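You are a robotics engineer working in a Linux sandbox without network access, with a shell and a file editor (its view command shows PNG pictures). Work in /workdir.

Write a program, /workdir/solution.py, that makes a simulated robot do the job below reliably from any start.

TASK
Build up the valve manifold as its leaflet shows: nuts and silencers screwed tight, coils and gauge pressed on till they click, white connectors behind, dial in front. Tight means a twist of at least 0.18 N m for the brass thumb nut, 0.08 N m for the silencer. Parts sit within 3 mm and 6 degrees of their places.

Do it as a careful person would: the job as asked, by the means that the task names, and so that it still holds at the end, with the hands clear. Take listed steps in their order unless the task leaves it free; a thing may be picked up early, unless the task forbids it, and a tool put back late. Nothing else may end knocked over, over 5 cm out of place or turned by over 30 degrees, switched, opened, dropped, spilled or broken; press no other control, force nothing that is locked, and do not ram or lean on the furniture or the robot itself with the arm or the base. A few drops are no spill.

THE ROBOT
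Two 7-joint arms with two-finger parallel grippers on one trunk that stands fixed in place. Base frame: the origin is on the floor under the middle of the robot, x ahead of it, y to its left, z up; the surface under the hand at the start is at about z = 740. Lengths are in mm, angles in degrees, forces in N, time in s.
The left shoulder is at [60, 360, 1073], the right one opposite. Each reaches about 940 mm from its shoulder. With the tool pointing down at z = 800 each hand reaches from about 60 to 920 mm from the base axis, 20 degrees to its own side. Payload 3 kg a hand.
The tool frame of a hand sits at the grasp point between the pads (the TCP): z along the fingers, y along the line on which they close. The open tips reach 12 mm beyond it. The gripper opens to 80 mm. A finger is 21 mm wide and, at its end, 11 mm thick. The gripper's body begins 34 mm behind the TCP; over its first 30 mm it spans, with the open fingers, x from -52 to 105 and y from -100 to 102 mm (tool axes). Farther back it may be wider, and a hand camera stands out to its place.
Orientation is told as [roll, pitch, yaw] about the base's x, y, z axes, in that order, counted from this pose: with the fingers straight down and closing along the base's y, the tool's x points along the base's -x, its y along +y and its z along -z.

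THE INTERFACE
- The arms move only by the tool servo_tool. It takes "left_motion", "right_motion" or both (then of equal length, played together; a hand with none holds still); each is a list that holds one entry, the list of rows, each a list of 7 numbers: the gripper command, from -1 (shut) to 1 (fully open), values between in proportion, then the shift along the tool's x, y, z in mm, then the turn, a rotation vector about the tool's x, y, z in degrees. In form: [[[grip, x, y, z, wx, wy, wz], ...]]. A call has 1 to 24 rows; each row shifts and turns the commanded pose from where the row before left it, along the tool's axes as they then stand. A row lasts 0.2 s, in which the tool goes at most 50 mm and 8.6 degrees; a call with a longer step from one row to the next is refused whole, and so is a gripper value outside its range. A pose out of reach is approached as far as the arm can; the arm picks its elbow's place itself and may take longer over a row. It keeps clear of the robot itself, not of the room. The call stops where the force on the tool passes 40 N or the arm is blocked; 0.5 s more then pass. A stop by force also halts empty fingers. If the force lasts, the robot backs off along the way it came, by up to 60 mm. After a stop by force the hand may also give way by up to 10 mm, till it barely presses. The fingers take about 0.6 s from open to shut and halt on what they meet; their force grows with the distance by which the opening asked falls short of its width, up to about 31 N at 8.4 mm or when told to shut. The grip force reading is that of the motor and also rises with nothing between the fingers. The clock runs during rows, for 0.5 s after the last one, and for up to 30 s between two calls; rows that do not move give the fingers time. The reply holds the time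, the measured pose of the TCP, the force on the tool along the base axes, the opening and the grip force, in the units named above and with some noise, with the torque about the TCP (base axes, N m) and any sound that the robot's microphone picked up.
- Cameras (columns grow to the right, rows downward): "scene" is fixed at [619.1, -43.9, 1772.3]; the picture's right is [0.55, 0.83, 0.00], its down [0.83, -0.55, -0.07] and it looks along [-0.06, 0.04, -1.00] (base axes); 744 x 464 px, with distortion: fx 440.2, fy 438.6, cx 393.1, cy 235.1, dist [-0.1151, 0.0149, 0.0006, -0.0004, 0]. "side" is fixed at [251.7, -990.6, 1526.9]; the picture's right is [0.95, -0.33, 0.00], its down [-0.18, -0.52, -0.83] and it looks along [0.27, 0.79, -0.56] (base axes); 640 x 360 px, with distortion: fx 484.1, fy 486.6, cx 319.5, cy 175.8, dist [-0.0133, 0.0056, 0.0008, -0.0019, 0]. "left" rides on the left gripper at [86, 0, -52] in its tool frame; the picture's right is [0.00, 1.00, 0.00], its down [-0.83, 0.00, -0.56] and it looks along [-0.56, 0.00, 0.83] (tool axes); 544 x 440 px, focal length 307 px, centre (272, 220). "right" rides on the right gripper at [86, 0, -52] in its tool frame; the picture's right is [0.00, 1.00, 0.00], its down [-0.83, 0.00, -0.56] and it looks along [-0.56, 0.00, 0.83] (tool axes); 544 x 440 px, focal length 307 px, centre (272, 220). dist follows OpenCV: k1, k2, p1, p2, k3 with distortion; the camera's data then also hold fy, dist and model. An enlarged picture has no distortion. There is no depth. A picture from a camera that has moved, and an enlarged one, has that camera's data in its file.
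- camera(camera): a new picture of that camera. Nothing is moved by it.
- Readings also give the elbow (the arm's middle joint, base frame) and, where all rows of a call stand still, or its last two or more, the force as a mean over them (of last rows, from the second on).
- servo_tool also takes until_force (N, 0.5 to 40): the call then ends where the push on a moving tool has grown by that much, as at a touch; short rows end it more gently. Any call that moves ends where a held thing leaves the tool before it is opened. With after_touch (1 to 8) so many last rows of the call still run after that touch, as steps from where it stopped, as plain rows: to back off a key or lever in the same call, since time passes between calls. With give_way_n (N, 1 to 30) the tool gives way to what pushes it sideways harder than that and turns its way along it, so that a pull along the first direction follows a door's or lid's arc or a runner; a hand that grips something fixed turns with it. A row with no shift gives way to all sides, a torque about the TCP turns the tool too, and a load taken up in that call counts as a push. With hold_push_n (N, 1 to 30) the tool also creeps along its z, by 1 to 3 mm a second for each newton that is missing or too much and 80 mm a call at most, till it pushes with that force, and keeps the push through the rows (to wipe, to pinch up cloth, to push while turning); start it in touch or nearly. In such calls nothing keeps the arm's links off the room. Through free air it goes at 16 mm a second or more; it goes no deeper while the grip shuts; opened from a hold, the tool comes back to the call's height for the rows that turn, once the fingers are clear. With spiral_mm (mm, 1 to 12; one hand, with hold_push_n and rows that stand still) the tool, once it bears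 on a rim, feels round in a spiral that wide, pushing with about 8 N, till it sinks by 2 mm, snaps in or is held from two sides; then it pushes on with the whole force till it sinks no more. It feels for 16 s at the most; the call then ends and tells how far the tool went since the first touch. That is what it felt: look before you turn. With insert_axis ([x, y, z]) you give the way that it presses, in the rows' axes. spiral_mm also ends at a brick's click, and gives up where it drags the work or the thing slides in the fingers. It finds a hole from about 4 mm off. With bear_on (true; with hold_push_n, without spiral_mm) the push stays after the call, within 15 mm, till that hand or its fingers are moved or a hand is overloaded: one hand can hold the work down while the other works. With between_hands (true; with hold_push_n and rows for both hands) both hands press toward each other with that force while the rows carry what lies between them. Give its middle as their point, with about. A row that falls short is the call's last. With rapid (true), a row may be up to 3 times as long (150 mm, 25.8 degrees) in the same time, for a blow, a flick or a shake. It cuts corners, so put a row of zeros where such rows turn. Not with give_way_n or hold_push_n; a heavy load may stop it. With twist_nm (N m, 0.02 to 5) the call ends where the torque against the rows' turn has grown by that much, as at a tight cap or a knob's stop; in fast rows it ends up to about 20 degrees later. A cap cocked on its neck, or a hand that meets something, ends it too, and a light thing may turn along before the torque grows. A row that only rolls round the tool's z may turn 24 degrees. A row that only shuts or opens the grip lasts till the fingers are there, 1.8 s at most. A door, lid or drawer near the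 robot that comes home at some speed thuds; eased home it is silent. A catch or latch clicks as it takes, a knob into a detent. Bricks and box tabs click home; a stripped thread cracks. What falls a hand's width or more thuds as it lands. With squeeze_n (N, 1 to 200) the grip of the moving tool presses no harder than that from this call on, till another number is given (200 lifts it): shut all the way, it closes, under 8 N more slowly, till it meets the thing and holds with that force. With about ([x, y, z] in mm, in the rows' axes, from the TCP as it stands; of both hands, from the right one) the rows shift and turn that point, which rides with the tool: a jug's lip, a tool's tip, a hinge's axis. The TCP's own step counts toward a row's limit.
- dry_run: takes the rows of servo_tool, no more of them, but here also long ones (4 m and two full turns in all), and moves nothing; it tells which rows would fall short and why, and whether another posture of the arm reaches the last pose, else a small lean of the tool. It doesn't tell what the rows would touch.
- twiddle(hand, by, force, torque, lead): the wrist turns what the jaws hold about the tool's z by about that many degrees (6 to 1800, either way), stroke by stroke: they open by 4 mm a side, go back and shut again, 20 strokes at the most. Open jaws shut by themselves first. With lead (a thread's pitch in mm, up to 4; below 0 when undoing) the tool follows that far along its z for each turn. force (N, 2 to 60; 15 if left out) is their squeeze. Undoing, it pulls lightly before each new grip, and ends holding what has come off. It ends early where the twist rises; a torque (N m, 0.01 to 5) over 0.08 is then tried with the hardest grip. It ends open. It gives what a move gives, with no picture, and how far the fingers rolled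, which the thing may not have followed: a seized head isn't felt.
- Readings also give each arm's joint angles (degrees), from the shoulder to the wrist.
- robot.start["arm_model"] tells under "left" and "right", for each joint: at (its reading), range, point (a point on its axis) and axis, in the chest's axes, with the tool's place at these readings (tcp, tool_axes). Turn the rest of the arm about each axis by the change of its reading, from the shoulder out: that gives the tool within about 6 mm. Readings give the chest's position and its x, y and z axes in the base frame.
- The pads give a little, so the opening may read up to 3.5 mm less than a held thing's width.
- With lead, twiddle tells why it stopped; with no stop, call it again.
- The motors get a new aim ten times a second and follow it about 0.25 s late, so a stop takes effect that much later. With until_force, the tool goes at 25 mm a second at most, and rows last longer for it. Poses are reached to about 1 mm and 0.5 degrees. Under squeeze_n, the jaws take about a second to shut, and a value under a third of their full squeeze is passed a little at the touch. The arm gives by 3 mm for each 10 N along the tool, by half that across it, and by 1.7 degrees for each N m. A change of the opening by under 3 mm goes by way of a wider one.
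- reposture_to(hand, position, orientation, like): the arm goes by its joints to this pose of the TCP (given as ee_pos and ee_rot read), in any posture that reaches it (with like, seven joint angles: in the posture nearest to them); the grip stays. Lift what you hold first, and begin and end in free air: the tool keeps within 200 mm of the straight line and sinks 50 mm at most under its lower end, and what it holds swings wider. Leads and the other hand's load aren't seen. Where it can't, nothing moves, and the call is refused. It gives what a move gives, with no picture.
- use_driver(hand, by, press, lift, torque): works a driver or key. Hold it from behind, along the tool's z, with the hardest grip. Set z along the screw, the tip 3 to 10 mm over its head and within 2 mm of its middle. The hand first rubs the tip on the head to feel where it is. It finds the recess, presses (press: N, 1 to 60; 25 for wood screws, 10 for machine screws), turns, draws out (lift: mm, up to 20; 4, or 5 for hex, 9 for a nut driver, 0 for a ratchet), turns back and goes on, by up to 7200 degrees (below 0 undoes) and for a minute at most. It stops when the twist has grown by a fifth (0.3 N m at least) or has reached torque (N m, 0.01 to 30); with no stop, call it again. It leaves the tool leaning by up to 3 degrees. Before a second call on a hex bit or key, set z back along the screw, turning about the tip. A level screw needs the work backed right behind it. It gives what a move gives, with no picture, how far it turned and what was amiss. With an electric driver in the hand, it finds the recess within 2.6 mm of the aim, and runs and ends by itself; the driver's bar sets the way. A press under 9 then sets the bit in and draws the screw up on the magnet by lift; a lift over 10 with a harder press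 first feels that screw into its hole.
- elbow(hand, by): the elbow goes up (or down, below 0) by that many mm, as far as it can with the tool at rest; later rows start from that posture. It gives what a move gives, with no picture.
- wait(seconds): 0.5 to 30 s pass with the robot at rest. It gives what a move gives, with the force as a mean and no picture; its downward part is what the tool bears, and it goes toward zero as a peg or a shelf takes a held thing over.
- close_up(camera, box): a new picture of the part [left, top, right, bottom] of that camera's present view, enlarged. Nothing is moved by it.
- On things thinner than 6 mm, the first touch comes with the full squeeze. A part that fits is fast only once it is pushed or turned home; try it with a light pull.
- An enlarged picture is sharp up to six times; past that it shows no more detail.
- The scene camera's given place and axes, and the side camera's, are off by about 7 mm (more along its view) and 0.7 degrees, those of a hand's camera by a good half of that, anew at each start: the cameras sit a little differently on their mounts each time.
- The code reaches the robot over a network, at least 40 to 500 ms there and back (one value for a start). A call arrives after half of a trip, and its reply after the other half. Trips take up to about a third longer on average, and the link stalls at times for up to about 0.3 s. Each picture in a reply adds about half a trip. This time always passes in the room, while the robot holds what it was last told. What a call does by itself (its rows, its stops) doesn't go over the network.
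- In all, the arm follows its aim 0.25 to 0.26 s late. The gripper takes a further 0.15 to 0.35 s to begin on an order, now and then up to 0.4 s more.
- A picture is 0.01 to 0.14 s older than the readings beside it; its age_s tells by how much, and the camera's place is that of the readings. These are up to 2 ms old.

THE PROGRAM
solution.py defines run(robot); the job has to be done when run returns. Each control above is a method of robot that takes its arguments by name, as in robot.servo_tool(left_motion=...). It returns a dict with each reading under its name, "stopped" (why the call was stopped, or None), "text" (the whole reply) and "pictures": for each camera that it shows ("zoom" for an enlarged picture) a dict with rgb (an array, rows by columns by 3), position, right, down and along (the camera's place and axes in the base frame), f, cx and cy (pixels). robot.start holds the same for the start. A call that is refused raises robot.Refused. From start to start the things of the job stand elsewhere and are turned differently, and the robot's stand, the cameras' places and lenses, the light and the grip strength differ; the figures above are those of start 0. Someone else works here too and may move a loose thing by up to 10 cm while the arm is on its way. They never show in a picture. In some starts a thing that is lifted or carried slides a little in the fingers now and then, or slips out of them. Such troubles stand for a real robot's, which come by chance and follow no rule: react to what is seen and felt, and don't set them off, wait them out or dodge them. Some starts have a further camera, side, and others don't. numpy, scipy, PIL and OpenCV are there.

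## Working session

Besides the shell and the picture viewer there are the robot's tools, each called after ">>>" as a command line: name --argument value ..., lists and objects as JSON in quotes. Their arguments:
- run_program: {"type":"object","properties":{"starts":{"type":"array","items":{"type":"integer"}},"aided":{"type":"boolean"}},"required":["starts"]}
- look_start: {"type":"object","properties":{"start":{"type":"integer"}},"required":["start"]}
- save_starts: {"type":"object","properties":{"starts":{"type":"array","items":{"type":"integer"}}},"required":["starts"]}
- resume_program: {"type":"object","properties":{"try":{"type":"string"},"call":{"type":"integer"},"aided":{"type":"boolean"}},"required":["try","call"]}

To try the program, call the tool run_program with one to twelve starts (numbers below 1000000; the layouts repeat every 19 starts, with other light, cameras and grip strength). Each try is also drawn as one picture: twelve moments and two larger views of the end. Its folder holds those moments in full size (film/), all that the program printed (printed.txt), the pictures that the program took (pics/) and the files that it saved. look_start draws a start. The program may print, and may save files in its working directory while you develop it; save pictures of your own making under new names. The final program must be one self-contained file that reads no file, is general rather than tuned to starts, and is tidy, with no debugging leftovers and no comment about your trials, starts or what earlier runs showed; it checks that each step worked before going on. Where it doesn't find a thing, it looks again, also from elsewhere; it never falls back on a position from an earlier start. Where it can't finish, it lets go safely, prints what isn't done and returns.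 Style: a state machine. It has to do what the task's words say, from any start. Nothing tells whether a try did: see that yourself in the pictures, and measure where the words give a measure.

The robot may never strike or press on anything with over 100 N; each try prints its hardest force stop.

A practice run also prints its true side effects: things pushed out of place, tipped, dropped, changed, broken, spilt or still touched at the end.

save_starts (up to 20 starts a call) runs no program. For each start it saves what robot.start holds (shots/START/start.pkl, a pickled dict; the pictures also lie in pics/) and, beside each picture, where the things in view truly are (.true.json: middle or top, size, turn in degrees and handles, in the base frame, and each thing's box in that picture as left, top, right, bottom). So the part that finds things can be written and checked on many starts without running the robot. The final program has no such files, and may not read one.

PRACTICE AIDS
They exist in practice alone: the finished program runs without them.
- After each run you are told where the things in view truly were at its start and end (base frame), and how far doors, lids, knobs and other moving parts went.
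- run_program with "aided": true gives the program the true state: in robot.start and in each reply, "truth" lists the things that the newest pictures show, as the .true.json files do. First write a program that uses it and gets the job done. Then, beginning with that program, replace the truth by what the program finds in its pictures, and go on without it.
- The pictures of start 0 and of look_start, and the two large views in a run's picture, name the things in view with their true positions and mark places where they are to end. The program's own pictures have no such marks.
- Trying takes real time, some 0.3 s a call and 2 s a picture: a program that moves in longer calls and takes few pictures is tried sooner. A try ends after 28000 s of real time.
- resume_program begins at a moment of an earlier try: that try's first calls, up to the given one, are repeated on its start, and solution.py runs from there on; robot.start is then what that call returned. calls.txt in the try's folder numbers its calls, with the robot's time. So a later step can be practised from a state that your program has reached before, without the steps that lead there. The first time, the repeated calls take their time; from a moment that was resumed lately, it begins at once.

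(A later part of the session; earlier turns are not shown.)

```bash
cd /workdir; cat src/65_plan.py
```

```text
# ---------------------------------------------------------------- choosing grasps

BACK = 45.0
RELEASE = 3.6
MOST_LEAN = 56.0
MOST_TILT, EASY_LEAN = 20.0, 22.0
SHUNNED_COST, MOVE_COST = 5.0, 3.0
PAD_POINTS = plane_grid(np.linspace(-9.6, 9.6, 13), np.arange(-2.75, TIP, 0.5)).reshape(-1, 3)[:, [0, 2, 1]]


def body_gap(hand, local):
    """How far points, given in the tool's axes, stay from the hand's body as it comes along its z."""
    local = local[local[:, 2] < -5]
    if not len(local):
        return 20.0
    aside = abs(local[:, None, :2] - BODY_BOXES[:, :2].mean(axis=2)) - np.ptp(BODY_BOXES[:, :2], axis=2) / 2
    boxes = np.maximum(aside.max(axis=2), local[:, 2:] - BODY_BOXES[:, 2, 1])
    offsets = local[:, None] - hand.balls
    offsets[..., 2] = np.maximum(offsets[..., 2], 0)
    return min(boxes.min(), np.linalg.norm(offsets, axis=2).min() - BALL_RADIUS)


def finger_gap(local, width, opening):
    """The same for the room that the fingers need to shut on that width; their tips may just touch."""
    x, y, z = abs(local[:, 0]), abs(local[:, 1]), local[:, 2]
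    inside = np.maximum(x - PAD_HALF, width / 2 - y)
    tips = np.maximum(y - opening / 2 - THIN, 2 * (z - TIP + 1.3))
    links = np.maximum(y - opening / 2 - THICK, z - KNUCKLE)
    return np.maximum(inside, np.minimum(tips, links)).min(initial=20.0)


def lean_of(pose):
    return angle_between(pose[:3, 2], -UP)


def hand_cost(scene, hand, pose, cloud, width, opening, margin=0.3):
    """How awkward a pose is for a hand; infinite where it doesn't reach or would touch something."""
    back = pose @ shift(z=-BACK)
    body, fingers = apply(pose, BODY_POINTS), apply(pose, finger_points(opening))
    room = min(body[:, 2].min(), apply(pose, hand.balls)[:, 2].min() - BALL_RADIUS) - TABLE_Z
    if lean_of(pose) > MOST_LEAN or room < 2 - scene.leeway or fingers[:, 2].min() < TABLE_Z - 0.6:
        return math.inf
    room = min(room, leaflet_room(scene, hand, pose, body) - 3, scene.leaflet_gap(fingers) + 2.5,
               leaflet_room(scene, hand, back, apply(back, BODY_POINTS)) - 3)
    if room < 2 - scene.leeway or not hand.reaches(pose) or not hand.reaches(back):
        return math.inf
    local = apply(inverse(pose), cloud)
    tight = finger_gap(local, width, opening)
    if tight < margin - scene.leeway:
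        return math.inf
    room = min(room, body_gap(hand, local))
    if room < 1 - scene.leeway:
        return math.inf
    _, yaw, middle = hand.lean_and_roll(pose)
    low = body[body[:, 2] < TABLE_Z + 125]
    trespass = abs(apply(inverse(scene.manifold), low)[:, 1]).max(initial=0) - 340
    across = -hand.outward * pose[1, 3]
    shunned = sum(ramp(twist(pose, other), 30, 10) for other in scene.shunned if distance(pose, other) < 10)
    return (4 * ramp(tight, 3, 0.6) ** 2 + 1.5 * ramp(room, 8, 1) + max(0.6 - min(tight, room), 0)
            + (lean_of(pose) / 25) ** 2
            + 0.5 * (abs(yaw - middle - 45 * hand.outward) / 120) ** 2
            + 3 * ramp(trespass, 0, 100) + ramp(across, 0, 400) + SHUNNED_COST * shunned)


@dataclasses.dataclass
class Grasp:
    pose: np.ndarray        # of the tool, in the part's frame
    contact: np.ndarray     # the middle of where the pads touch, in the tool's frame
    width: float
    opening: float
    cost: float
    slack: float = 0.0      # how much wider the part may be held, when it stays askew


# For each way to shut on a part: the direction in the part's frame, the width there,
# the points to aim at, and how far the fingertips may pass them.
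ON_Y, ON_X, ON_Z = np.eye(4), turn(z=90), turn(x=90)
BODY_HOLDS = [(ON_Y, 20, [(x, 0, 12) for x in (-4, 0, -10, 6, -17, 14)], (0, -3.5, 5, 9.5)),
              (ON_X, 56, [(0, y, 12) for y in (0, -5, 5)], (0, -3.5, 5, 9.5)),
              (ON_Z, 24, [(x, 0, 12) for x in (-3, -10, -17)], (0, -3.5, 5))]
HOLDS = {
    "gasket": [(ON_Y, 20, [(x, 0, 1) for x in (0, 6, 12, 18, 23)], (1, 2.5, 4.5)),
               (ON_X, 56, [(0, y, 1) for y in (0, 2.5, 5, 7.5, 10)], (1, 2.5, 4.5)),
               (ON_Z, 2, [(x, 0, 1) for x in (0, 10, 20)], (2, -3))],
    "blue valve": BODY_HOLDS, "yellow valve": BODY_HOLDS, "red valve": BODY_HOLDS, "block": BODY_HOLDS,
    "bar": [(ON_X, 18, [(0, y, 4) for y in (0, 8, 16, 22, 30, 45, 60, 75, 88)], (3, 1)),
            (ON_Z, 8, [(0, y, 4) for y in (0, 16, 45)], (-1,))],
    "nut": [(ON_Y, 25.4, [(0, 0, 10)], (7.5, 4))],
    "coil": [(ON_Y, 22, [(x, 0, 12) for x in (0, -4, 4)], (0, -3.5, 5, 9.5)),
             (ON_X, 29.7, [(3.85, y, 12) for y in (0, -4, 4, -8, 8)], (1, -2, 6)),
             (ON_Z, 24, [(x, 0, 12) for x in (0, -4, 4)], (0, -3.5, 5))],
    "silencer": [(ON_Y, 21.8, [(0, 0, z) for z in (22, 16)], (6, 1, 10)), (ON_Z, 42, [(0, 0, 13)], (9, 6))],
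    "gauge": [(ON_X, 20, [(0, 0, 30.3)], (4, -2, -8))]
    + [(turn(x=angle), 40, [(x, 0, 30.3) for x in (0, 3, -3, 6, -6)], (8, 4)) for angle in (0, -12, 12, -24, 24)],
}


@functools.cache
def grasps(kind):
    """All the grasps whose pads get a fair hold of the part."""
    shape, found = SHAPES[kind], []
    for closing, width, points, depths in HOLDS[kind]:
        family = []
        for point, depth, pitch in itertools.product(points, depths, np.arange(-180, 180, 7.5)):
            slant = math.radians((pitch + 45) % 90 - 45)
            ahead = (depth - PAD_HALF * abs(math.sin(slant))) / math.cos(slant) - TIP
            pose = shift(*point) @ closing @ tool_down(0, pitch) @ shift(z=ahead)
            touched = [shape.gap(apply(pose, PAD_POINTS + (0, sign * (width / 2 - 0.7), 0))) < 0 for sign in (-1, 1)]
            pressed = PAD_POINTS[touched[0] & touched[1]]
            if len(pressed) > 3 and finger_gap(apply(inverse(pose), shape.hull), width + 3, width + 10) > 0.5:
                family.append((pose, len(pressed), pressed.mean(axis=0)))
        most = np.percentile([count for _, count, _ in family], 90)
        for (pose, count, contact), flip in itertools.product(family, HALF_TURNS):
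            view = View(Lens(), pose @ flip, width)
            lever = np.linalg.norm((apply(pose, contact) - shape.centre)[:2])
            cost = (4 * max(1 - count / most, 0) ** 2 + min((lever / 18) ** 2, lever / 14) + 0.9 * (width > 29)
                    + 2 * (not view.covers(view.project(shape.corners), 15).any()))
            if count > 0.1 * most:
                found += [Grasp(pose @ flip, apply(flip, contact), width, width + 2 * play, cost + extra)
                          for play, extra in ((5, 0), (2, 1))]
    return found


@functools.cache
def rough_grasps(kind):
    """Grasps that are askew to a flat part, so that it may turn as the fingers shut."""
    shape, found = SHAPES[kind], []
    for closing, width, points, _ in HOLDS[kind][:-1]:
        sides = apply(inverse(shift(*shape.centre) @ closing), shape.hull)[:, 1]
        for point, depth, yaw, roll, pitch in itertools.product(points, (2, 5, 9), range(-30, 31, 15),
                                                                range(-16, 17, 8), range(-180, 180, 15)):
            pose = shift(*point) @ closing @ turn(z=yaw) @ turn(x=roll) @ tool_down(0, pitch) @ shift(z=depth - TIP)
            x, y, z = apply(inverse(pose), shape.hull).T
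            is_padded, passed = (abs(x) < PAD_HALF - 1) & (z < TIP - 1), y[(abs(x) < PAD_HALF + 2) & (z < TIP + 2)]
            count = min((is_padded & (sign * sides > width / 2 - 0.1)).sum() for sign in (-1, 1))
            if count > 8 and (yaw or roll):
                span, cost = np.ptp(passed), 3 * ramp(count, 25, 8) + (yaw / 25) ** 2 + (roll / 15) ** 2
                pose = pose @ shift(y=passed.min() + span / 2)
                found += [Grasp(pose @ flip, TIP * UP, width, span + 5, cost, max(span - width, 1)) for flip in HALF_TURNS]
    return found


def free_yaws(scene, hands, part, position, width, opening):
    """The hand that can turn farthest while it points down at the part, and its first and last yaw."""
    cloud, options = scene.cloud(position, part), []
    for margin, limit in ((2.2, SHUNNED_COST), (0.3, math.inf)):
        for hand in hands:
            yaws = hand.lean_and_roll(placed(DOWN, position))[2] + np.arange(140, -141, -10)
            costs = {yaw: hand_cost(scene, hand, placed(tool_down(yaw), position), cloud, width, opening, margin)
                     for yaw in yaws}
            for is_free, span in itertools.groupby(yaws, lambda yaw: costs[yaw] < limit):
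                span = list(span)
                if is_free and len(span) > 3:
                    options.append((len(span) + 3 * hand.outward * np.sign(position[1]), hand, span[0], span[-1]))
        if options:
            return max(options, key=lambda option: option[0])[1:]
    raise Trouble(f"no room to work on the {part.kind}")


# ---------------------------------------------------------------- choosing what to move

LIFTS = np.r_[0.5:6:0.5, 6:14:1.5, 16:50:4]


@dataclasses.dataclass
class Plan:
    """Which hand takes a part how, and to which seat."""

    hand: Hand
    part: Part
    grasp: Grasp
    start: np.ndarray       # the part's pose, and the same at the seat, turned to suit the grasp
    target: np.ndarray
    seat: Seat
    way_out: np.ndarray
    cost: float

    @property
    def pick(self):
        return self.start @ self.grasp.pose


def lying_over(scene, shape, pose, *without):
    """The loose parts that a shape would meet if it were lifted straight up from that pose."""
    skin, found = apply(pose, shape.skin), []
    for other in scene.loose():
        if other not in without and np.linalg.norm((other.centre - skin.mean(0))[:2]) < shape.radius + other.shape.radius:
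            local, upward = apply(inverse(other.pose), skin), other.pose[2, :3]
            below = local[(other.shape.gap(local) > -0.5) | (not without)]
            if sum((other.shape.gap(below + lift * upward) < -0.8).sum() > 2 for lift in LIFTS) > 0:
                found.append(other)
    return found


def way_out_of(scene, part):
    """The shortest sideways step after which nothing fixed is over the part, or None."""
    skin, loose = apply(part.pose, part.shape.skin), scene.loose() + [part]
    skin = skin[scene.gaps(skin, *loose) > -0.7]
    steps = [vec(0, 0, 0)]
    if not scene.floors(part.shape, part.pose):
        steps += [apply(turn(z=angle), (length, 0, 1.5)) for length in (6, 12) for angle in range(0, 360, 45)]
    for step in steps:
        stops = [step / 2, step] + [step + UP * lift for lift in LIFTS[3::3]]
        if all(scene.gaps(skin + stop, *loose).min() > -0.8 for stop in stops):
            return step
    return None if len(steps) > 1 else steps[0]


def tilted(shape, pose, grasp):
    """A pose on the table, tilted so that the hand need lean less, though not so far that the part would tip over."""
    tool = pose @ grasp.pose
    if lean_of(tool) <= EASY_LEAN:
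        return pose
    axis = unit(swing(tool[:3, 2], -UP))
    corners = apply(pose, shape.corners) - apply(pose, shape.solids[0].centre)
    feet = corners[corners[:, 2] < corners[:, 2].min() + 0.5]
    tipping = math.degrees(math.atan2((feet @ np.cross(axis, UP)).max(), -feet[0, 2]))
    angle = min(lean_of(tool) - EASY_LEAN, 0.6 * tipping, MOST_TILT)
    return shape.resting(turn(*axis * max(angle, 0)) @ pose, apply(pose, shape.centre))


def best_plan(scene, hands, part, seats, limit=30.0, is_rough=False):
    """The least awkward way to bring the part to one of the seats, or None."""
    way_out, turns = way_out_of(scene, part), twins(part.kind)
    if way_out is None or not seats:
        return None
    choices = rough_grasps(part.kind) if is_rough else grasps(part.kind)
    axes = np.array([grasp.pose[:3, 2] for grasp in choices])
    near, own = scene.cloud(part.centre, part), apply(part.pose, part.shape.skin)
    clouds = [scene.cloud(seat.pose[:3, 3], part) for seat in seats]

    def lean_costs(pose, tilt=0):
        leans = np.degrees(np.arccos(np.max([-axes @ (pose @ twin)[2, :3] for twin in turns], axis=0).clip(-1, 1)))
        leans -= np.clip(leans - EASY_LEAN, 0, tilt)
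        return np.where(leans < MOST_LEAN, (leans / 25) ** 2, math.inf)

    def pick_cost(hand, start, grasp):
        pose = start @ grasp.pose
        cost = hand_cost(scene, hand, pose, near, grasp.width, grasp.opening)
        return grasp.cost + cost if cost < math.inf and body_gap(hand, apply(inverse(pose), own)) > 1 else math.inf

    end_bounds = np.transpose([seat.cost + lean_costs(seat.pose, MOST_TILT * seat.is_on_table) for seat in seats])
    bounds = lean_costs(part.pose) + end_bounds.min(axis=1) + [grasp.cost for grasp in choices]
    best = None
    for k, hand in itertools.product(np.argsort(bounds), hands):
        if bounds[k] > limit:
            break
        grasp = choices[k]
        cost, start = min(((pick_cost(hand, part.pose @ twin, grasp), part.pose @ twin) for twin in turns),
                          key=lambda option: option[0])
        lifted = shift(*(way_out + 15 * UP)) @ start @ grasp.pose
        if cost + end_bounds[k].min() > limit or hand_cost(scene, hand, lifted, near, grasp.width, grasp.width) == math.inf:
            continue
        for j, twin in itertools.product(np.argsort(end_bounds[k]), turns):
            if cost + end_bounds[k, j] > limit:
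                break
            seat = seats[j]
            target = tilted(part.shape, seat.pose @ twin, grasp) if seat.is_on_table else seat.pose @ twin
            pose = shift(z=seat.drop) @ target @ grasp.pose
            total = cost + seat.cost + hand_cost(scene, hand, pose, clouds[j], grasp.width, grasp.width + RELEASE)
            if total < limit:
                best, limit = Plan(hand, part, grasp, start, target, seat, way_out, total), total - 0.05
    return best


def cheapest_plan(scene, hands, parts, seat, limit):
    best = None
    for part in parts:
        best = best_plan(scene, hands, part, [seat], best.cost if best else limit) or best
    return best


def elbow_room(scene, part):
    """A function that tells how far points are from the other things, seen from above."""
    corner = scene.manifold @ shift(BENCH_FRONT - 10, -345, -MANIFOLD_HEIGHT)
    free = np.pad(np.ones((640, 380), np.uint8), 1)
    outlines = [apply(pose, solid.corners) for thing, pose in scene.things(part) for solid in thing.solids]
    for outline in outlines + [apply(scene.leaflet, LEAFLET.corners)]:
        corners = apply(inverse(corner), outline)[:, :2]
        cv2.fillConvexPoly(free, cv2.convexHull(corners.round().astype(np.int32)), 0)
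    room = cv2.distanceTransform(free, cv2.DIST_L2, 3)
    return lambda points: sample(room, apply(inverse(corner), points)[..., :2])


def spare_seats(scene, part):
    """Seats for a part in each of its rests and headings, each at a roomy place of the table.

    A flat part may also be let go as it leans now, and the gauge may wait upright in the last socket.
    """
    shape, room, seats = part.shape, elbow_room(scene, part), []
    places = apply(scene.manifold, plane_grid(np.arange(-70, 150, 8), np.arange(-290, 250, 8)).reshape(-1, 3))
    remote = np.linalg.norm(places - (part.centre + scene.manifold[:3, 3]) / 2, axis=1)
    rests = [rest for rest in shape.rests if rest[2] < 1 or not shape.has_stem]
    rests += [part.pose[2, :3]] * bool(shape.is_flat and abs(part.pose[2, 2]) < 0.995)
    for (rank, rest), yaw in itertools.product(enumerate(rests), range(0, 360, 45)):
        orientation = turn(z=yaw) @ turn(*swing(rest + 1e-6, UP))
        outline = apply(orientation, shape.skin[::5] - shape.centre)
        clearance = room(places[:, None] + outline).min(axis=1)
        best = (np.minimum(clearance, 45) - 0.03 * remote).argmax()
        if clearance[best] > 6:
            cost = 3 * (rank > 0) + 2 * ramp(clearance[best], 40, 6)
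            pose = shape.resting(orientation, places[best])
            seats.append(Seat(part.kind, pose, entry=10, drop=7, caught=30, cost=cost, is_on_table=True))
    if part.kind == "gauge" and not scene.floors(shape, part.pose) & {scene.manifold[2, 3]}:
        seats += [Seat(part.kind, scene.seats[-1].pose @ turn(z=yaw), entry=16, drop=1, caught=6) for yaw in (0, 90, -90)]
    return seats


def onward_cost(scene, hands, part, pose, seats, limit=11):
    """How awkward it would be to take the part to one of the seats, once it has come to rest from that pose."""
    start, shape = part.pose, part.shape
    level = turn(*swing(pose[:3, 2], UP)) @ pose if shape.is_flat else righted(shape, pose)
    part.pose = pose if scene.floors(shape, pose) else shape.resting(level, apply(pose, shape.centre))
    plan = best_plan(scene, hands, part, seats, limit)
    part.pose = start
    return plan.cost if plan else math.inf


def stopovers(scene, hands, part, spares, seats, limit=11):
    """The spare seats from which the part could go on to one of the others, with the cost of that; cheapest first."""
    costs = {spare: onward_cost(scene, hands, part, spare.pose, seats, limit) for spare in spares}
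    return {spare: dataclasses.replace(spare, cost=MOVE_COST + costs[spare])
            for spare in sorted(spares, key=costs.get) if costs[spare] < math.inf}


def righting_plan(scene, hands, part, seat):
    """The first of as few moves as will bring a toppled part to its seat, or None."""
    spares, goals, latest = spare_seats(scene, part), [seat], []
    for limit in (11, 23, 35) if best_plan(scene, hands, part, spares + goals) else ():
        found = stopovers(scene, hands, part, spares, [seat] + latest[:10], limit)
        spares, latest = [spare for spare in spares if spare not in found], list(found.values())
        goals += latest
        plan = best_plan(scene, hands, part, goals, limit + 15)
        if plan:
            return plan
    return None


def plan_aside(scene, hands, part, seats, limit):
    """The best plan with a square grasp, or for a flat part else that with a rough one."""
    plan = best_plan(scene, hands, part, seats, limit)
    return plan if plan or not part.shape.is_flat else best_plan(scene, hands, part, seats, limit, True)


def hindrances(scene, hands, part):
    """Yields the loose neighbours but for which the part could be set aside."""
    skin, seats = apply(part.pose, part.shape.skin), spare_seats(scene, part)
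    gaps = {other: other.shape.gap(apply(inverse(other.pose), skin)).min() for other in scene.loose() if other is not part}
    for other in sorted(gaps, key=gaps.get):
        if gaps[other] < (130 if apply(other.pose, other.shape.corners)[:, 2].max() > TABLE_Z + 35 else 35):
            without = copy.copy(scene)
            without.parts = [kept for kept in scene.parts if kept is not other]
            if plan_aside(without, hands, part, seats, 15):
                yield other


@dataclasses.dataclass
class Slide:
    """Which hand sets its shut fingertips where on a part, and which way it draws the part."""

    hand: Hand
    part: Part
    pick: np.ndarray
    way: np.ndarray


def fingertip_travel(part):
    """How far the fingertips go for each mm that the part follows them; rubber clings to the table."""
    return 1.4 if part.kind == "gasket" else 1.0


def fingertip_poses(scene, hands, part):
    """Some hands and poses, least awkward first, that put shut fingertips on a part's body."""
    body = part.shape.solids[0]
    points, areas = body.patches(max(6, body.radius / 7))
    points = apply(part.pose, points[unit(areas) @ part.pose[2, :3] > 0.85])
    if not len(points):
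        return []
    own = apply(part.pose, part.shape.hull)
    cloud = np.concatenate([scene.cloud(part.centre, part), own[own[:, 2] > points[:, 2].max() + 3]])
    offsets = np.linalg.norm(points - points.mean(axis=0), axis=1) / body.radius
    tips, found = np.array(list(itertools.product((-PAD_HALF, 0, PAD_HALF), (-THIN, 0, THIN), [TIP]))), []
    for lean in (0, 12, 25):
        for side, yaw in itertools.product(range(0, 360 if lean else 1, 45), range(0, 360, 30)):
            orientation = turn(*apply(turn(z=side), (lean, 0, 0))) @ tool_down(yaw)
            corners = apply(orientation, tips)
            lowest = corners[corners[:, 2] < corners[:, 2].min() + 0.1].mean(axis=0)
            for k, hand in itertools.product(np.flatnonzero(offsets < 0.8)[::2], hands):
                pose = placed(orientation, points[k] - lowest)
                cost = hand_cost(scene, hand, pose, cloud, 0, 0) + 3 * offsets[k]
                found += [(cost, hand, pose)] * bool(cost < 15)
        if len(found) > 60:
            break
    return [(hand, pose) for _, hand, pose in sorted(found, key=lambda option: option[0])[:60]]


def free_ways(scene, part):
    """Level ways, roomiest end first, along which the part can slide to where it lies flat on the table."""
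    skin, room, found = apply(part.pose, part.shape.skin[::2]), elbow_room(scene, part), []
    skin = skin[scene.gaps(skin + UP, part) > 0] + UP
    for angle in range(0, 360, 15):
        direction = apply(turn(z=angle), (1, 0, 0))
        for length in range(5, 150, 5):
            way = length * direction
            x, y, _ = apply(inverse(scene.manifold), part.centre + way)
            if x < BENCH_FRONT + 32 or abs(y) > 310 or scene.gaps(skin + way, part).min() < 0:
                break
            clearance = room((skin + way)[None]).min()
            if length >= 15 and clearance > 1:
                found.append((min(clearance, 25) - length / 6, way))
    return [way for _, way in sorted(found, key=lambda option: -option[0])]


def best_slide(scene, hands, part, seats=(), ways=None):
    """How to slide a part to a roomier place, from which it could go on to one of the seats; or None.

    A part that bears on the rack can drag it along, so that is a last resort, and done only a short way.
    """
    is_on_rack = scene.bears_on_rack(part)
    if scene.floors(part.shape, part.pose) or is_on_rack and (not scene.leeway or distance(scene.rack, scene.rack_home) > 10):
        return None
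    poses, options = fingertip_poses(scene, hands, part), []
    for way in free_ways(scene, part) if ways is None else ways:
        if len(options) >= (14 if seats else 1) or not poses:
            break
        if any(np.linalg.norm(way - other) < 16 for _, other, _ in options):
            continue
        step = unit(way) * min(np.linalg.norm(way), 22 if is_on_rack else 45)
        stroke = step * fingertip_travel(part)
        cloud = scene.cloud(part.centre + stroke / 2, part)
        for hand, pose in poses:
            if all(hand_cost(scene, hand, shift(*share * stroke) @ pose, cloud, 0, 0) < 15 for share in (1, 0.67, 0.33)):
                cost = onward_cost(scene, hands, part, shift(*way) @ part.pose, seats) if seats else 0
                options.append((cost + np.linalg.norm(way) / 20 + len(options) / 4, way, Slide(hand, part, pose, step)))
                break
    cost, _, slide = min(options, key=lambda option: option[0], default=(math.inf, None, None))
    return slide if cost < math.inf else None


def next_plan(scene, hands, seat):
    """The next move toward filling a seat: a part straight to it, or else something set aside first."""
    parts, intruders = scene.loose(seat.kind), lying_over(scene, SHAPES[seat.kind], seat.pose)
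    covers = {part: [other for other in intruders if other is not part]
              + lying_over(scene, part.shape, part.pose, part) for part in parts}
    ready = [part for part in parts if not covers[part]]

    def asides(part):
        yield plan_aside(scene, hands, part, spare_seats(scene, part), 30)
        yield best_slide(scene, hands, part)

    def moves(part):
        if part.pose[2, 2] < 0.7 and not part.shape.is_flat:
            yield righting_plan(scene, hands, part, seat)
        else:
            stages = stopovers(scene, hands, part, spare_seats(scene, part), [seat])
            stage = plan_aside(scene, hands, part, list(stages.values()), 23)
            yield best_plan(scene, hands, part, [seat], min(stage.cost, 15) if stage else 15) or stage

    def plans():
        yield cheapest_plan(scene, hands, ready, seat, 11)
        for cover in itertools.chain(*covers.values()):
            yield from asides(cover)
        if SHAPES[seat.kind].is_flat:
            yield from (best_slide(scene, hands, part, [seat]) for part in ready)
        for part in ready:
            yield from moves(part)
        if not SHAPES[seat.kind].is_flat:
            yield from (best_slide(scene, hands, part, [seat] + spare_seats(scene, part)) for part in ready)
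        for part in ready:
            for other in hindrances(scene, hands, part):
                yield from asides(other)
        yield cheapest_plan(scene, hands, parts, seat, 30)
        for part in parts:
            skin = apply(part.pose, part.shape.skin)
            gaps = {other: other.shape.gap(apply(inverse(other.pose), skin)).min() for other in scene.loose()}
            for other in sorted(gaps, key=gaps.get):
                if other is not part and gaps[other] < 35:
                    yield from asides(other)
        for part in parts:
            yield from asides(part)

    return next(filter(None, plans()), None)
```

```bash
cd /workdir; cat src/70_job.py
```

```text
# ---------------------------------------------------------------- the job

MOST_SETBACKS = 18
CLICK_FORCE, FULL_SQUEEZE = 24.0, 200
# Yaw, pitch, distance and sideways offset of the pictures of the ports, for the left hand.
PORT_LOOKS = [(0, 25, 190, 85), (0, 10, 190, -85), (0, 20, 150, 0), (15, -15, 140, 0), (-90, 10, 160, 0), (-150, 0, 160, 0)]
# Place over the manifold and pitch of the pictures of the whole bench, for the left hand.
BENCH_LOOKS = [(0, 80, 10), (100, 80, 0), (110, 240, 0), (0, 240, 10)]
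# The width across a screwed part, the height over its seat at which the TCP turns it, and the squeeze to tighten it.
TurningHold = collections.namedtuple("TurningHold", "width height squeeze")
TURNING_HOLDS = {"nut": TurningHold(25.4, 20.5, FULL_SQUEEZE), "silencer": TurningHold(21.8, 37.0, 26)}
# In N m: by how much a twist must pass the tight one to count, and how much of such excess ends the tightening.
TWIST_MARGIN, ENOUGH_EXCESS = 0.04, 0.25
MOST_IDLE_TWIST = 0.06
THREAD_PITCH, NEAR_GAP, LEVEL_SLACK = 1.0, 1.0, 100.0


class Job:
    """A state machine: each state is a method that does one step, checks it and returns the next state."""

    def __init__(self, robot):
        self.robot = robot
        self.hands = [Hand(robot, side) for side in ("right", "left")]
        self.hand = self.hands[0]
        self.scene, self.is_calibrated = Scene(shift(630, 0, TABLE_Z + MANIFOLD_HEIGHT)), False
        self.seat = self.part = self.plan = self.tried = self.held = self.focus = self.stroke_ends = None
        self.surveys = self.attempts = self.turning_left = self.strain = 0
        self.setbacks, self.dead_ends = collections.Counter(), collections.Counter()

    def run(self):
        state = self.locate
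        while state:
            try:
                state = state()
            except (Trouble, self.robot.Refused) as trouble:
                print(f"{state.__name__}: {trouble}")
                state = None if state == self.finish else self.recover

    # ------------------------------------------------------------ moves that several states share

    def go(self, hand, goal, grip=None):
        """Takes a hand over the parts to a raised pose, with the other one out of its way."""
        other = self.hands[hand is self.hands[0]]
        if distance(other.aim, other.park) > 10:
            self.travel(other, other.park, grip)
        if hand.is_wound_up() and not len(hand.load):
            self.travel(hand, hand.park, grip)
            hand.reposture()
        self.travel(hand, goal, grip)

    def travel(self, hand, goal, grip):
        self.hand = hand
        self.back_off()
        hand.grip = hand.grip if grip is None else grip
        hand.move(*route(self.scene, hand, goal), step=25 if len(hand.load) else 40)

    def back_off(self):
        """Takes the hand up from among the parts: an empty one first along its fingers."""
        hand = self.hand
        if distance(hand.raised(hand.aim), hand.aim) > 6:
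            hand.feel(shift(z=25) @ hand.aim if len(hand.load) else hand.aim @ shift(z=-BACK), 12, 5)
            hand.move(hand.raised(hand.aim), step=20)

    def come_down(self, hand, pose, opening):
        """Brings the fingers along their z to just before a pose among the parts."""
        back, near = pose @ shift(z=-BACK), pose @ shift(z=-7)
        self.tried, self.focus = pose, pose[:3, 3]
        self.go(hand, hand.raised(back), opening)
        if not hand.can_follow([back, pose]):
            raise Trouble(f"the {hand.side} hand can't take that pose")
        hand.move(back, step=15)
        hand.settle(back)
        if hand.feel(near, 4, 5):
            raise Trouble("the fingers met something on their way down")
        hand.settle(near)

    def observe(self, hand, pose, comes_first):
        """Corrects the scene from two pictures of the part: from the given pose and from another side."""
        part = self.part
        self.focus = part.centre
        aside = viewpoint(self.scene, hand, apply(part.pose, part.shape.skin[::7]), self.scene.things(part), [pose], 200)
        views = []
        for place in (pose, aside) if comes_first else (aside, pose):
            self.go(hand, place, WIDE_OPEN)
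            views.append(hand.look(part.centre, 2 * part.shape.radius + 60))
        review(self.scene, views, part)
        if part not in self.scene.parts:
            raise Trouble(f"the {part.kind} is not where it was expected")

    def tip_over(self):
        """Lets go of a flat part that stands on its edge, so that it falls on its face."""
        self.hand.set_grip(self.hand.opening + 14)
        self.hand.feel(self.hand.aim @ shift(y=14), 4, 3)

    def count_setback(self):
        """Tells whether there have been too many of them over the present seat."""
        self.setbacks[self.seat] += 1
        return self.setbacks[self.seat] > MOST_SETBACKS

    # ------------------------------------------------------------ finding things

    def locate(self):
        for aside, hand in itertools.product((0, 220), self.hands):
            middle = vec(630, aside * hand.outward, TABLE_Z + MANIFOLD_HEIGHT)
            self.go(hand, hand.facing(middle, 330, tool_down(0, 12)))
            score, manifold = match_manifold(hand.look(), shift(*middle), (130, 200), np.arange(-20, 20.1, 1.5))
            if score > 7:
                self.scene = Scene(placed(manifold, (*manifold[:2, 3], middle[2])))
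                return self.calibrate
        raise Trouble("the manifold is not in sight")

    def calibrate(self):
        """Measures the manifold, and on its ports how the hands' cameras are mounted."""
        manifold, sightings = self.scene.manifold, []
        for hand in self.hands:
            middle, known = manifold[:3, 3], len(sightings)
            for yaw, pitch, away, aside in PORT_LOOKS:
                pose = hand.raised(hand.facing(middle + (0, aside * hand.outward, 0), away, tool_down(yaw * hand.outward, pitch)))
                if hand.reaches(pose):
                    self.go(hand, pose)
                    view = hand.look(middle, 150)
                    ports = port_pixels(view, match_manifold(view, manifold, (20, 20), np.arange(-3, 3.1))[1])
                    sightings += [(view, ports)] * (len(ports) >= 6)
            if len(sightings) < known + 3:
                raise Trouble("the manifold's ports don't show")
            manifold, misfit = adjust(sightings, manifold)
            if misfit > 0.4:
                raise Trouble("the pictures of the manifold disagree")
        self.scene, self.is_calibrated = Scene(manifold), True
        return self.survey

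    def survey(self):
        """Looks over the whole bench; each later time from other places."""
        scene, views = self.scene, []
        for hand in sorted(self.hands, key=lambda hand: hand is not self.hand):
            for x, y, pitch in BENCH_LOOKS:
                change = RANDOM.uniform(-1, 1, 3) * (40, 50, 45) * (self.surveys > 0)
                place = apply(scene.manifold, (x + change[0], y * hand.outward + change[1], 218))
                pose = placed(tool_down(change[2], pitch), place)
                while not is_clear(scene, hand, pose, 20) and pose[0, 3] > 400:
                    pose = shift(-10) @ pose
                self.go(hand, pose, WIDE_OPEN)
                views.append(hand.look())
            hand.lens.gain = colour_gain(views[-len(BENCH_LOOKS)], scene.manifold)
        leaflet = find_leaflet(scene.manifold, views)
        scene.leaflet = scene.leaflet if leaflet is None else leaflet
        take_stock(scene, views, True)
        self.surveys += 1
        if self.surveys > 1 or scene.rack is None:
            return self.choose
        self.focus = apply(scene.rack, (-20, -50, 0))
        return self.search

    def search(self):
        """Looks from three sides at a crowded place, or one where something went amiss."""
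        focus, self.focus = vec(*self.focus[:2], TABLE_Z + 10), None
        hand = min(self.hands, key=lambda hand: np.linalg.norm(hand.shoulder - focus) - 80 * (hand is self.hand))
        around = focus + plane_grid(*[np.arange(-90, 91, 30)] * 2).reshape(-1, 3)
        views = []
        for _ in range(3):
            self.go(hand, viewpoint(self.scene, hand, around, (), [view.tool for view in views], 240), WIDE_OPEN)
            views.append(hand.look())
        take_stock(self.scene, views, False)
        return self.choose

    # ------------------------------------------------------------ moving a part

    def choose(self):
        """Picks the leaflet's first open step, and the way to go about it."""
        scene, self.plan, self.tried = self.scene, None, None
        self.seat = scene.next_seat()
        if self.seat is None:
            return self.inspect
        if self.count_setback():
            return self.finish
        self.part = scene.occupant(self.seat)
        if self.part:
            return self.start_screwing if self.seat.torque else self.press
        if self.seat.kind == "coil":
            armatures = [apply(part.pose, (ARMATURE_X, 0, 24)) for part in scene.parts if part.kind.endswith("valve")]
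            self.seat.pose[:2, 3] = min(armatures, key=lambda point: np.linalg.norm(point - self.seat.pose[:3, 3]))[:2]
        parts = scene.loose(self.seat.kind)
        if not parts:
            return self.survey
        scene.leeway = min(1.5 * (self.dead_ends[self.seat] // 2), 4.5)
        self.plan = next_plan(scene, self.hands, self.seat)
        if self.plan is None:
            self.dead_ends[self.seat] += 1
            self.focus = parts[self.setbacks[self.seat] % len(parts)].centre
            return self.search if self.dead_ends[self.seat] % 2 else self.survey
        return self.approach

    def approach(self):
        """Measures the part from close by, and fits the grasp to that."""
        hand, self.part, known = self.plan.hand, self.plan.part, len(self.scene.parts)
        self.observe(hand, hand.raised(self.plan.pick @ shift(z=-BACK)), False)
        if len(self.scene.parts) < known and self.setbacks[self.seat] < 2:
            return self.search
        if isinstance(self.plan, Slide):
            self.plan = best_slide(self.scene, [hand], self.part, ways=[self.plan.way])
            return self.slide if self.plan else self.choose
        seats = spare_seats(self.scene, self.part) if self.plan.grasp.slack else [self.plan.seat]
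        self.plan = best_plan(self.scene, [hand], self.part, seats, self.plan.cost + 4, self.plan.grasp.slack > 0)
        return self.grasp if self.plan else self.choose

    def slide(self):
        """Draws a part along the table with the shut fingertips."""
        plan, hand = self.plan, self.plan.hand
        may_drag_rack = self.scene.bears_on_rack(plan.part)
        self.come_down(hand, plan.pick, 0)
        if not hand.feel(shift(z=-6) @ plan.pick, 4, 1.5):
            raise Trouble(f"the fingertips missed the {plan.part.kind}")
        hand.play(hand.rows([shift(z=-1.6) @ hand.aim]))
        hand.feel(shift(*plan.way * fingertip_travel(plan.part)) @ hand.aim, 10, 3)
        self.focus = plan.part.centre + plan.way / 2
        plan.part.pose = shift(*(hand.pose - plan.pick)[:2, 3] / fingertip_travel(plan.part)) @ plan.part.pose
        return self.survey if may_drag_rack else self.search

    def grasp(self):
        plan, hand = self.plan, self.plan.hand
        self.come_down(hand, plan.pick, plan.grasp.opening)
        hand.feel(plan.pick @ shift(z=0.8), 3, 1.5)
        if apply(inverse(plan.pick), hand.pose[:3, 3])[2] < -2.5:
            raise Trouble(f"the fingers did not get round the {plan.part.kind}")
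        for squeeze in (5, FULL_SQUEEZE):
            hand.set_grip(0, squeeze_n=squeeze)
        if not hand.holds(plan.grasp.width, plan.grasp.slack):
            raise Trouble(f"the fingers missed the {plan.part.kind}")
        miss = inverse(hand.pose) @ plan.pick
        self.held = shift(miss[0, 3], 0, miss[2, 3]) @ turn(y=rotation_vector(miss)[1]) @ inverse(plan.grasp.pose)
        self.scene.parts.remove(plan.part)
        return self.carry

    def carry(self):
        plan, hand = self.plan, self.plan.hand
        hand.load, self.attempts = apply(self.held, plan.part.shape.corners), 0
        for step in (plan.way_out + UP, 12 * UP):
            if hand.feel(shift(*step) @ hand.aim, 10, 3):
                self.held = None
                raise Trouble(f"the {plan.part.kind} did not come along")
        self.go(hand, hand.raised(plan.target @ inverse(self.held)))
        return self.let_go if plan.seat.is_on_table else self.line_up

    def line_up(self):
        """Brings the part over its seat, and sees there how it sits in the fingers."""
        plan, hand, shape = self.plan, self.plan.hand, self.plan.part.shape
        self.attempts += 1
        above = shift(z=plan.seat.entry + 8) @ plan.target @ inverse(self.held)
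        if hand.feel(above, 4, 5):
            hand.feel(shift(z=12) @ hand.aim, 8, 4)
        if not hand.holds(plan.grasp.width):
            raise Trouble(f"the {plan.part.kind} slipped")
        view = hand.look(apply(hand.pose @ self.held, shape.centre), 2 * shape.radius + 30)
        seen = fit_held(shape, view.tool @ self.held, view, plan.grasp.contact)
        if seen.agreement < 0.6 * shape.least_agreement or self.attempts > 3:
            raise Trouble(f"the {plan.part.kind} can't be lined up")
        self.held = inverse(view.tool) @ seen.pose
        goal = shift(z=plan.seat.drop + 2.5) @ plan.target @ inverse(self.held)
        cloud = self.scene.cloud(plan.target[:3, 3])
        if twist(goal, above) > 5 and hand_cost(self.scene, hand, goal, cloud, plan.grasp.width, plan.grasp.width) == math.inf:
            raise Trouble(f"the {plan.part.kind} has turned too far in the fingers")
        return self.insert

    def insert(self):
        """Lowers the part by feel; where it rests on a rim, rubs it round in growing circles."""
        plan, hand, seat = self.plan, self.plan.hand, self.plan.seat
        goal = plan.target @ inverse(self.held)
        entry = shift(z=seat.entry) @ goal
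        hand.sounds, seat.passes_done = "", 0
        hand.feel(entry, 4, 4)
        hand.settle(entry)
        for radius in (0, 1.0, 1.6, 2.3, 3.0):
            if radius:
                hand.rub([apply(turn(z=angle), (radius, 0, 0)) for angle in range(0, 361, 30)] + [(0, 0)] * 2, 3)
            hand.feel(shift(z=-1.5) @ goal, 4, 1.5)
            if seat.height(hand.pose @ self.held) < seat.caught:
                break
        else:
            return self.line_up
        if "press" in seat.passes:
            if not self.has_clicked():
                hand.feel(shift(z=-18) @ hand.aim, CLICK_FORCE, 1)
            seat.passes_done = int(self.has_clicked())
        return self.release

    def release(self):
        plan, hand = self.plan, self.plan.hand
        plan.part.pose = plan.target
        if plan.seat.torque:
            plan.part.pose = shift(z=plan.seat.drop) @ plan.target
        hand.play(hand.rows([shift(z=0.6) @ hand.aim]))
        hand.set_grip(plan.grasp.width + RELEASE)
        hand.load, self.held = NO_LOAD, None
        self.scene.parts.append(plan.part)
        return self.check

    def check(self):
        """Sees where the part has come to rest."""
        self.back_off()
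        self.observe(self.hand, self.hand.aim, True)
        if self.seat.passes_done and self.seat.height(self.part.pose) > 2.2:
            self.seat.passes_done -= 1
        return self.choose

    # ------------------------------------------------------------ fastening

    def has_clicked(self):
        return bool(re.search("snap|click", self.hand.sounds))

    def press(self):
        """Presses a part home with the shut fingertips; one that takes the hardest push in silence was home before."""
        top = apply(self.part.pose, self.part.shape.corners)[:, 2].max()
        position = vec(*self.part.pose[:2, 3], top + TIP)
        hand, first, last = free_yaws(self.scene, self.hands, self.part, shift(z=-3)[:3, 3] + position, 0, 0)
        pose = placed(tool_down(np.clip(0, last, first)), position)
        self.come_down(hand, pose, 0)
        hand.sounds = ""
        is_pressed = hand.feel(shift(z=-30) @ pose, 35, 1)
        self.seat.passes_done = int(self.has_clicked() or is_pressed)
        return self.check

    def start_screwing(self):
        width, height, _ = TURNING_HOLDS[self.seat.kind]
        position = apply(self.seat.pose, (0, 0, height))
        hand, *yaws = free_yaws(self.scene, self.hands, self.part, position, width, width + 6)
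        last_height = NEAR_GAP if self.seat.passes_left[0] == "near" else -1.5
        self.turning_left = 360 * (self.seat.height(self.part.pose) - last_height) / THREAD_PITCH
        self.stroke_ends, self.strain, hand.sounds = yaws, 0, ""
        pose = placed(tool_down(yaws[0]), position)
        self.come_down(hand, pose, width + 6)
        if hand.feel(pose, 4, 2):
            raise Trouble(f"the fingers did not get round the {self.seat.kind}")
        return self.stroke

    def unwind(self):
        """Opens the fingers and rolls them back to the start of a stroke; returns the stroke's angle."""
        hand, hold = self.hand, TURNING_HOLDS[self.seat.kind]
        first, last = self.stroke_ends
        hand.set_grip(hold.width + 6)
        hand.roll(hand.lean_and_roll(hand.pose)[1] - first)
        hand.settle(placed(tool_down(first), apply(self.seat.pose, (0, 0, hold.height))))
        return first - last

    def take_hold(self, squeeze):
        self.hand.set_grip(0, squeeze_n=squeeze)
        if not self.hand.holds(TURNING_HOLDS[self.seat.kind].width):
            raise Trouble(f"the fingers missed the {self.seat.kind}")

    def stroke(self):
        """Runs the part down its thread with a light grip, till it meets what it clamps."""
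        if self.turning_left > 0:
            sweep = min(self.unwind(), self.turning_left)
            self.take_hold(12)
            if not self.hand.roll(sweep, twist_nm=0.08):
                self.turning_left -= sweep
                return self.stroke
        return {"near": self.end_pass, "level": self.slacken, "tighten": self.tighten}[self.seat.passes_left[0]]

    def slacken(self):
        """Turns a nut back a little, so that the other one can pull the bar level."""
        angle = min(self.unwind(), LEVEL_SLACK)
        self.hand.roll(angle)
        self.take_hold(FULL_SQUEEZE)
        self.hand.roll(-angle)
        return self.end_pass

    def tighten(self):
        """Turns on in small steps with a firm grip, till the twists felt are well over what counts as tight."""
        hand, seat = self.hand, self.seat
        sweep, idle = self.unwind(), hand.mean_torque()
        if abs(idle) > MOST_IDLE_TWIST:
            raise Trouble(f"the open fingers touch something beside the {seat.kind}")
        self.take_hold(TURNING_HOLDS[seat.kind].squeeze)
        step = fine = 16 * seat.torque
        while sweep > step:
            hand.roll(step)
            if "crack" in hand.sounds:
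                self.setbacks[seat] = MOST_SETBACKS
                raise Trouble(f"the thread of the {seat.kind} cracked")
            torque = hand.torque - idle
            self.strain += max(torque - seat.torque - TWIST_MARGIN, 0)
            if self.strain > ENOUGH_EXCESS:
                return self.end_pass
            sweep, self.turning_left = sweep - step, self.turning_left - step
            step = fine if torque > 0.6 * seat.torque else 3 * fine
        if self.turning_left < -400:
            raise Trouble(f"the {seat.kind} does not come tight")
        return self.stroke

    def end_pass(self):
        self.hand.set_grip(self.hand.opening + 6)
        self.part.pose = self.seat.pose.copy()
        self.seat.passes_done += 1
        return self.check

    # ------------------------------------------------------------ setbacks and the end

    def recover(self):
        """Decides what to do after a step that failed."""
        if self.tried is not None:
            self.scene.shunned.append(self.tried)
        is_loaded, self.held = self.held is not None and self.hand.opening > 1, None
        if self.count_setback() and self.setbacks[self.seat] > MOST_SETBACKS + 3:
            return self.finish
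        return self.put_back if is_loaded else self.let_go

    def put_back(self):
        self.go(self.hand, self.hand.raised(shift(z=30) @ self.plan.pick))
        return self.let_go

    def let_go(self):
        """Lowers what the hand may hold till it rests, opens the fingers and withdraws."""
        hand = self.hand
        if len(hand.load):
            self.focus = hand.pose[:3, 3]
            if hand.opening > 1:
                hand.feel(shift(z=TABLE_Z - hand.outline(hand.aim)[:, 2].min() - 3) @ hand.aim, 3, 3)
        if len(hand.load) and self.part.shape.is_flat and 1 < hand.opening < 10:
            self.tip_over()
        elif hand.grip == 0:
            hand.set_grip(hand.opening + 5)
        hand.load, self.held = NO_LOAD, None
        self.back_off()
        if not self.is_calibrated:
            return self.locate
        return self.survey if self.focus is None else self.search

    def inspect(self):
        """Looks the finished work over once more."""
        for y in (100, 0, -130):
            points = apply(self.scene.manifold, plane_grid([-20, 20], [y - 50, y, y + 50], 30).reshape(-1, 3))
            views = []
            for _ in range(2):
                self.go(self.hand, viewpoint(self.scene, self.hand, points, (), [view.tool for view in views], 200))
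                views.append(self.hand.look())
            review(self.scene, views)
        return self.choose if self.scene.open_seats() else self.finish

    def finish(self):
        for seat in self.scene.open_seats():
            place = apply(inverse(self.scene.manifold), seat.pose[:3, 3]).round()
            print(f"not done: the {seat.kind} at {place} on the manifold")
        if not self.scene.open_seats():
            print("the manifold is built up")
        self.go(self.hand, self.hand.park, WIDE_OPEN)


def run(robot):
    Job(robot).run()
```

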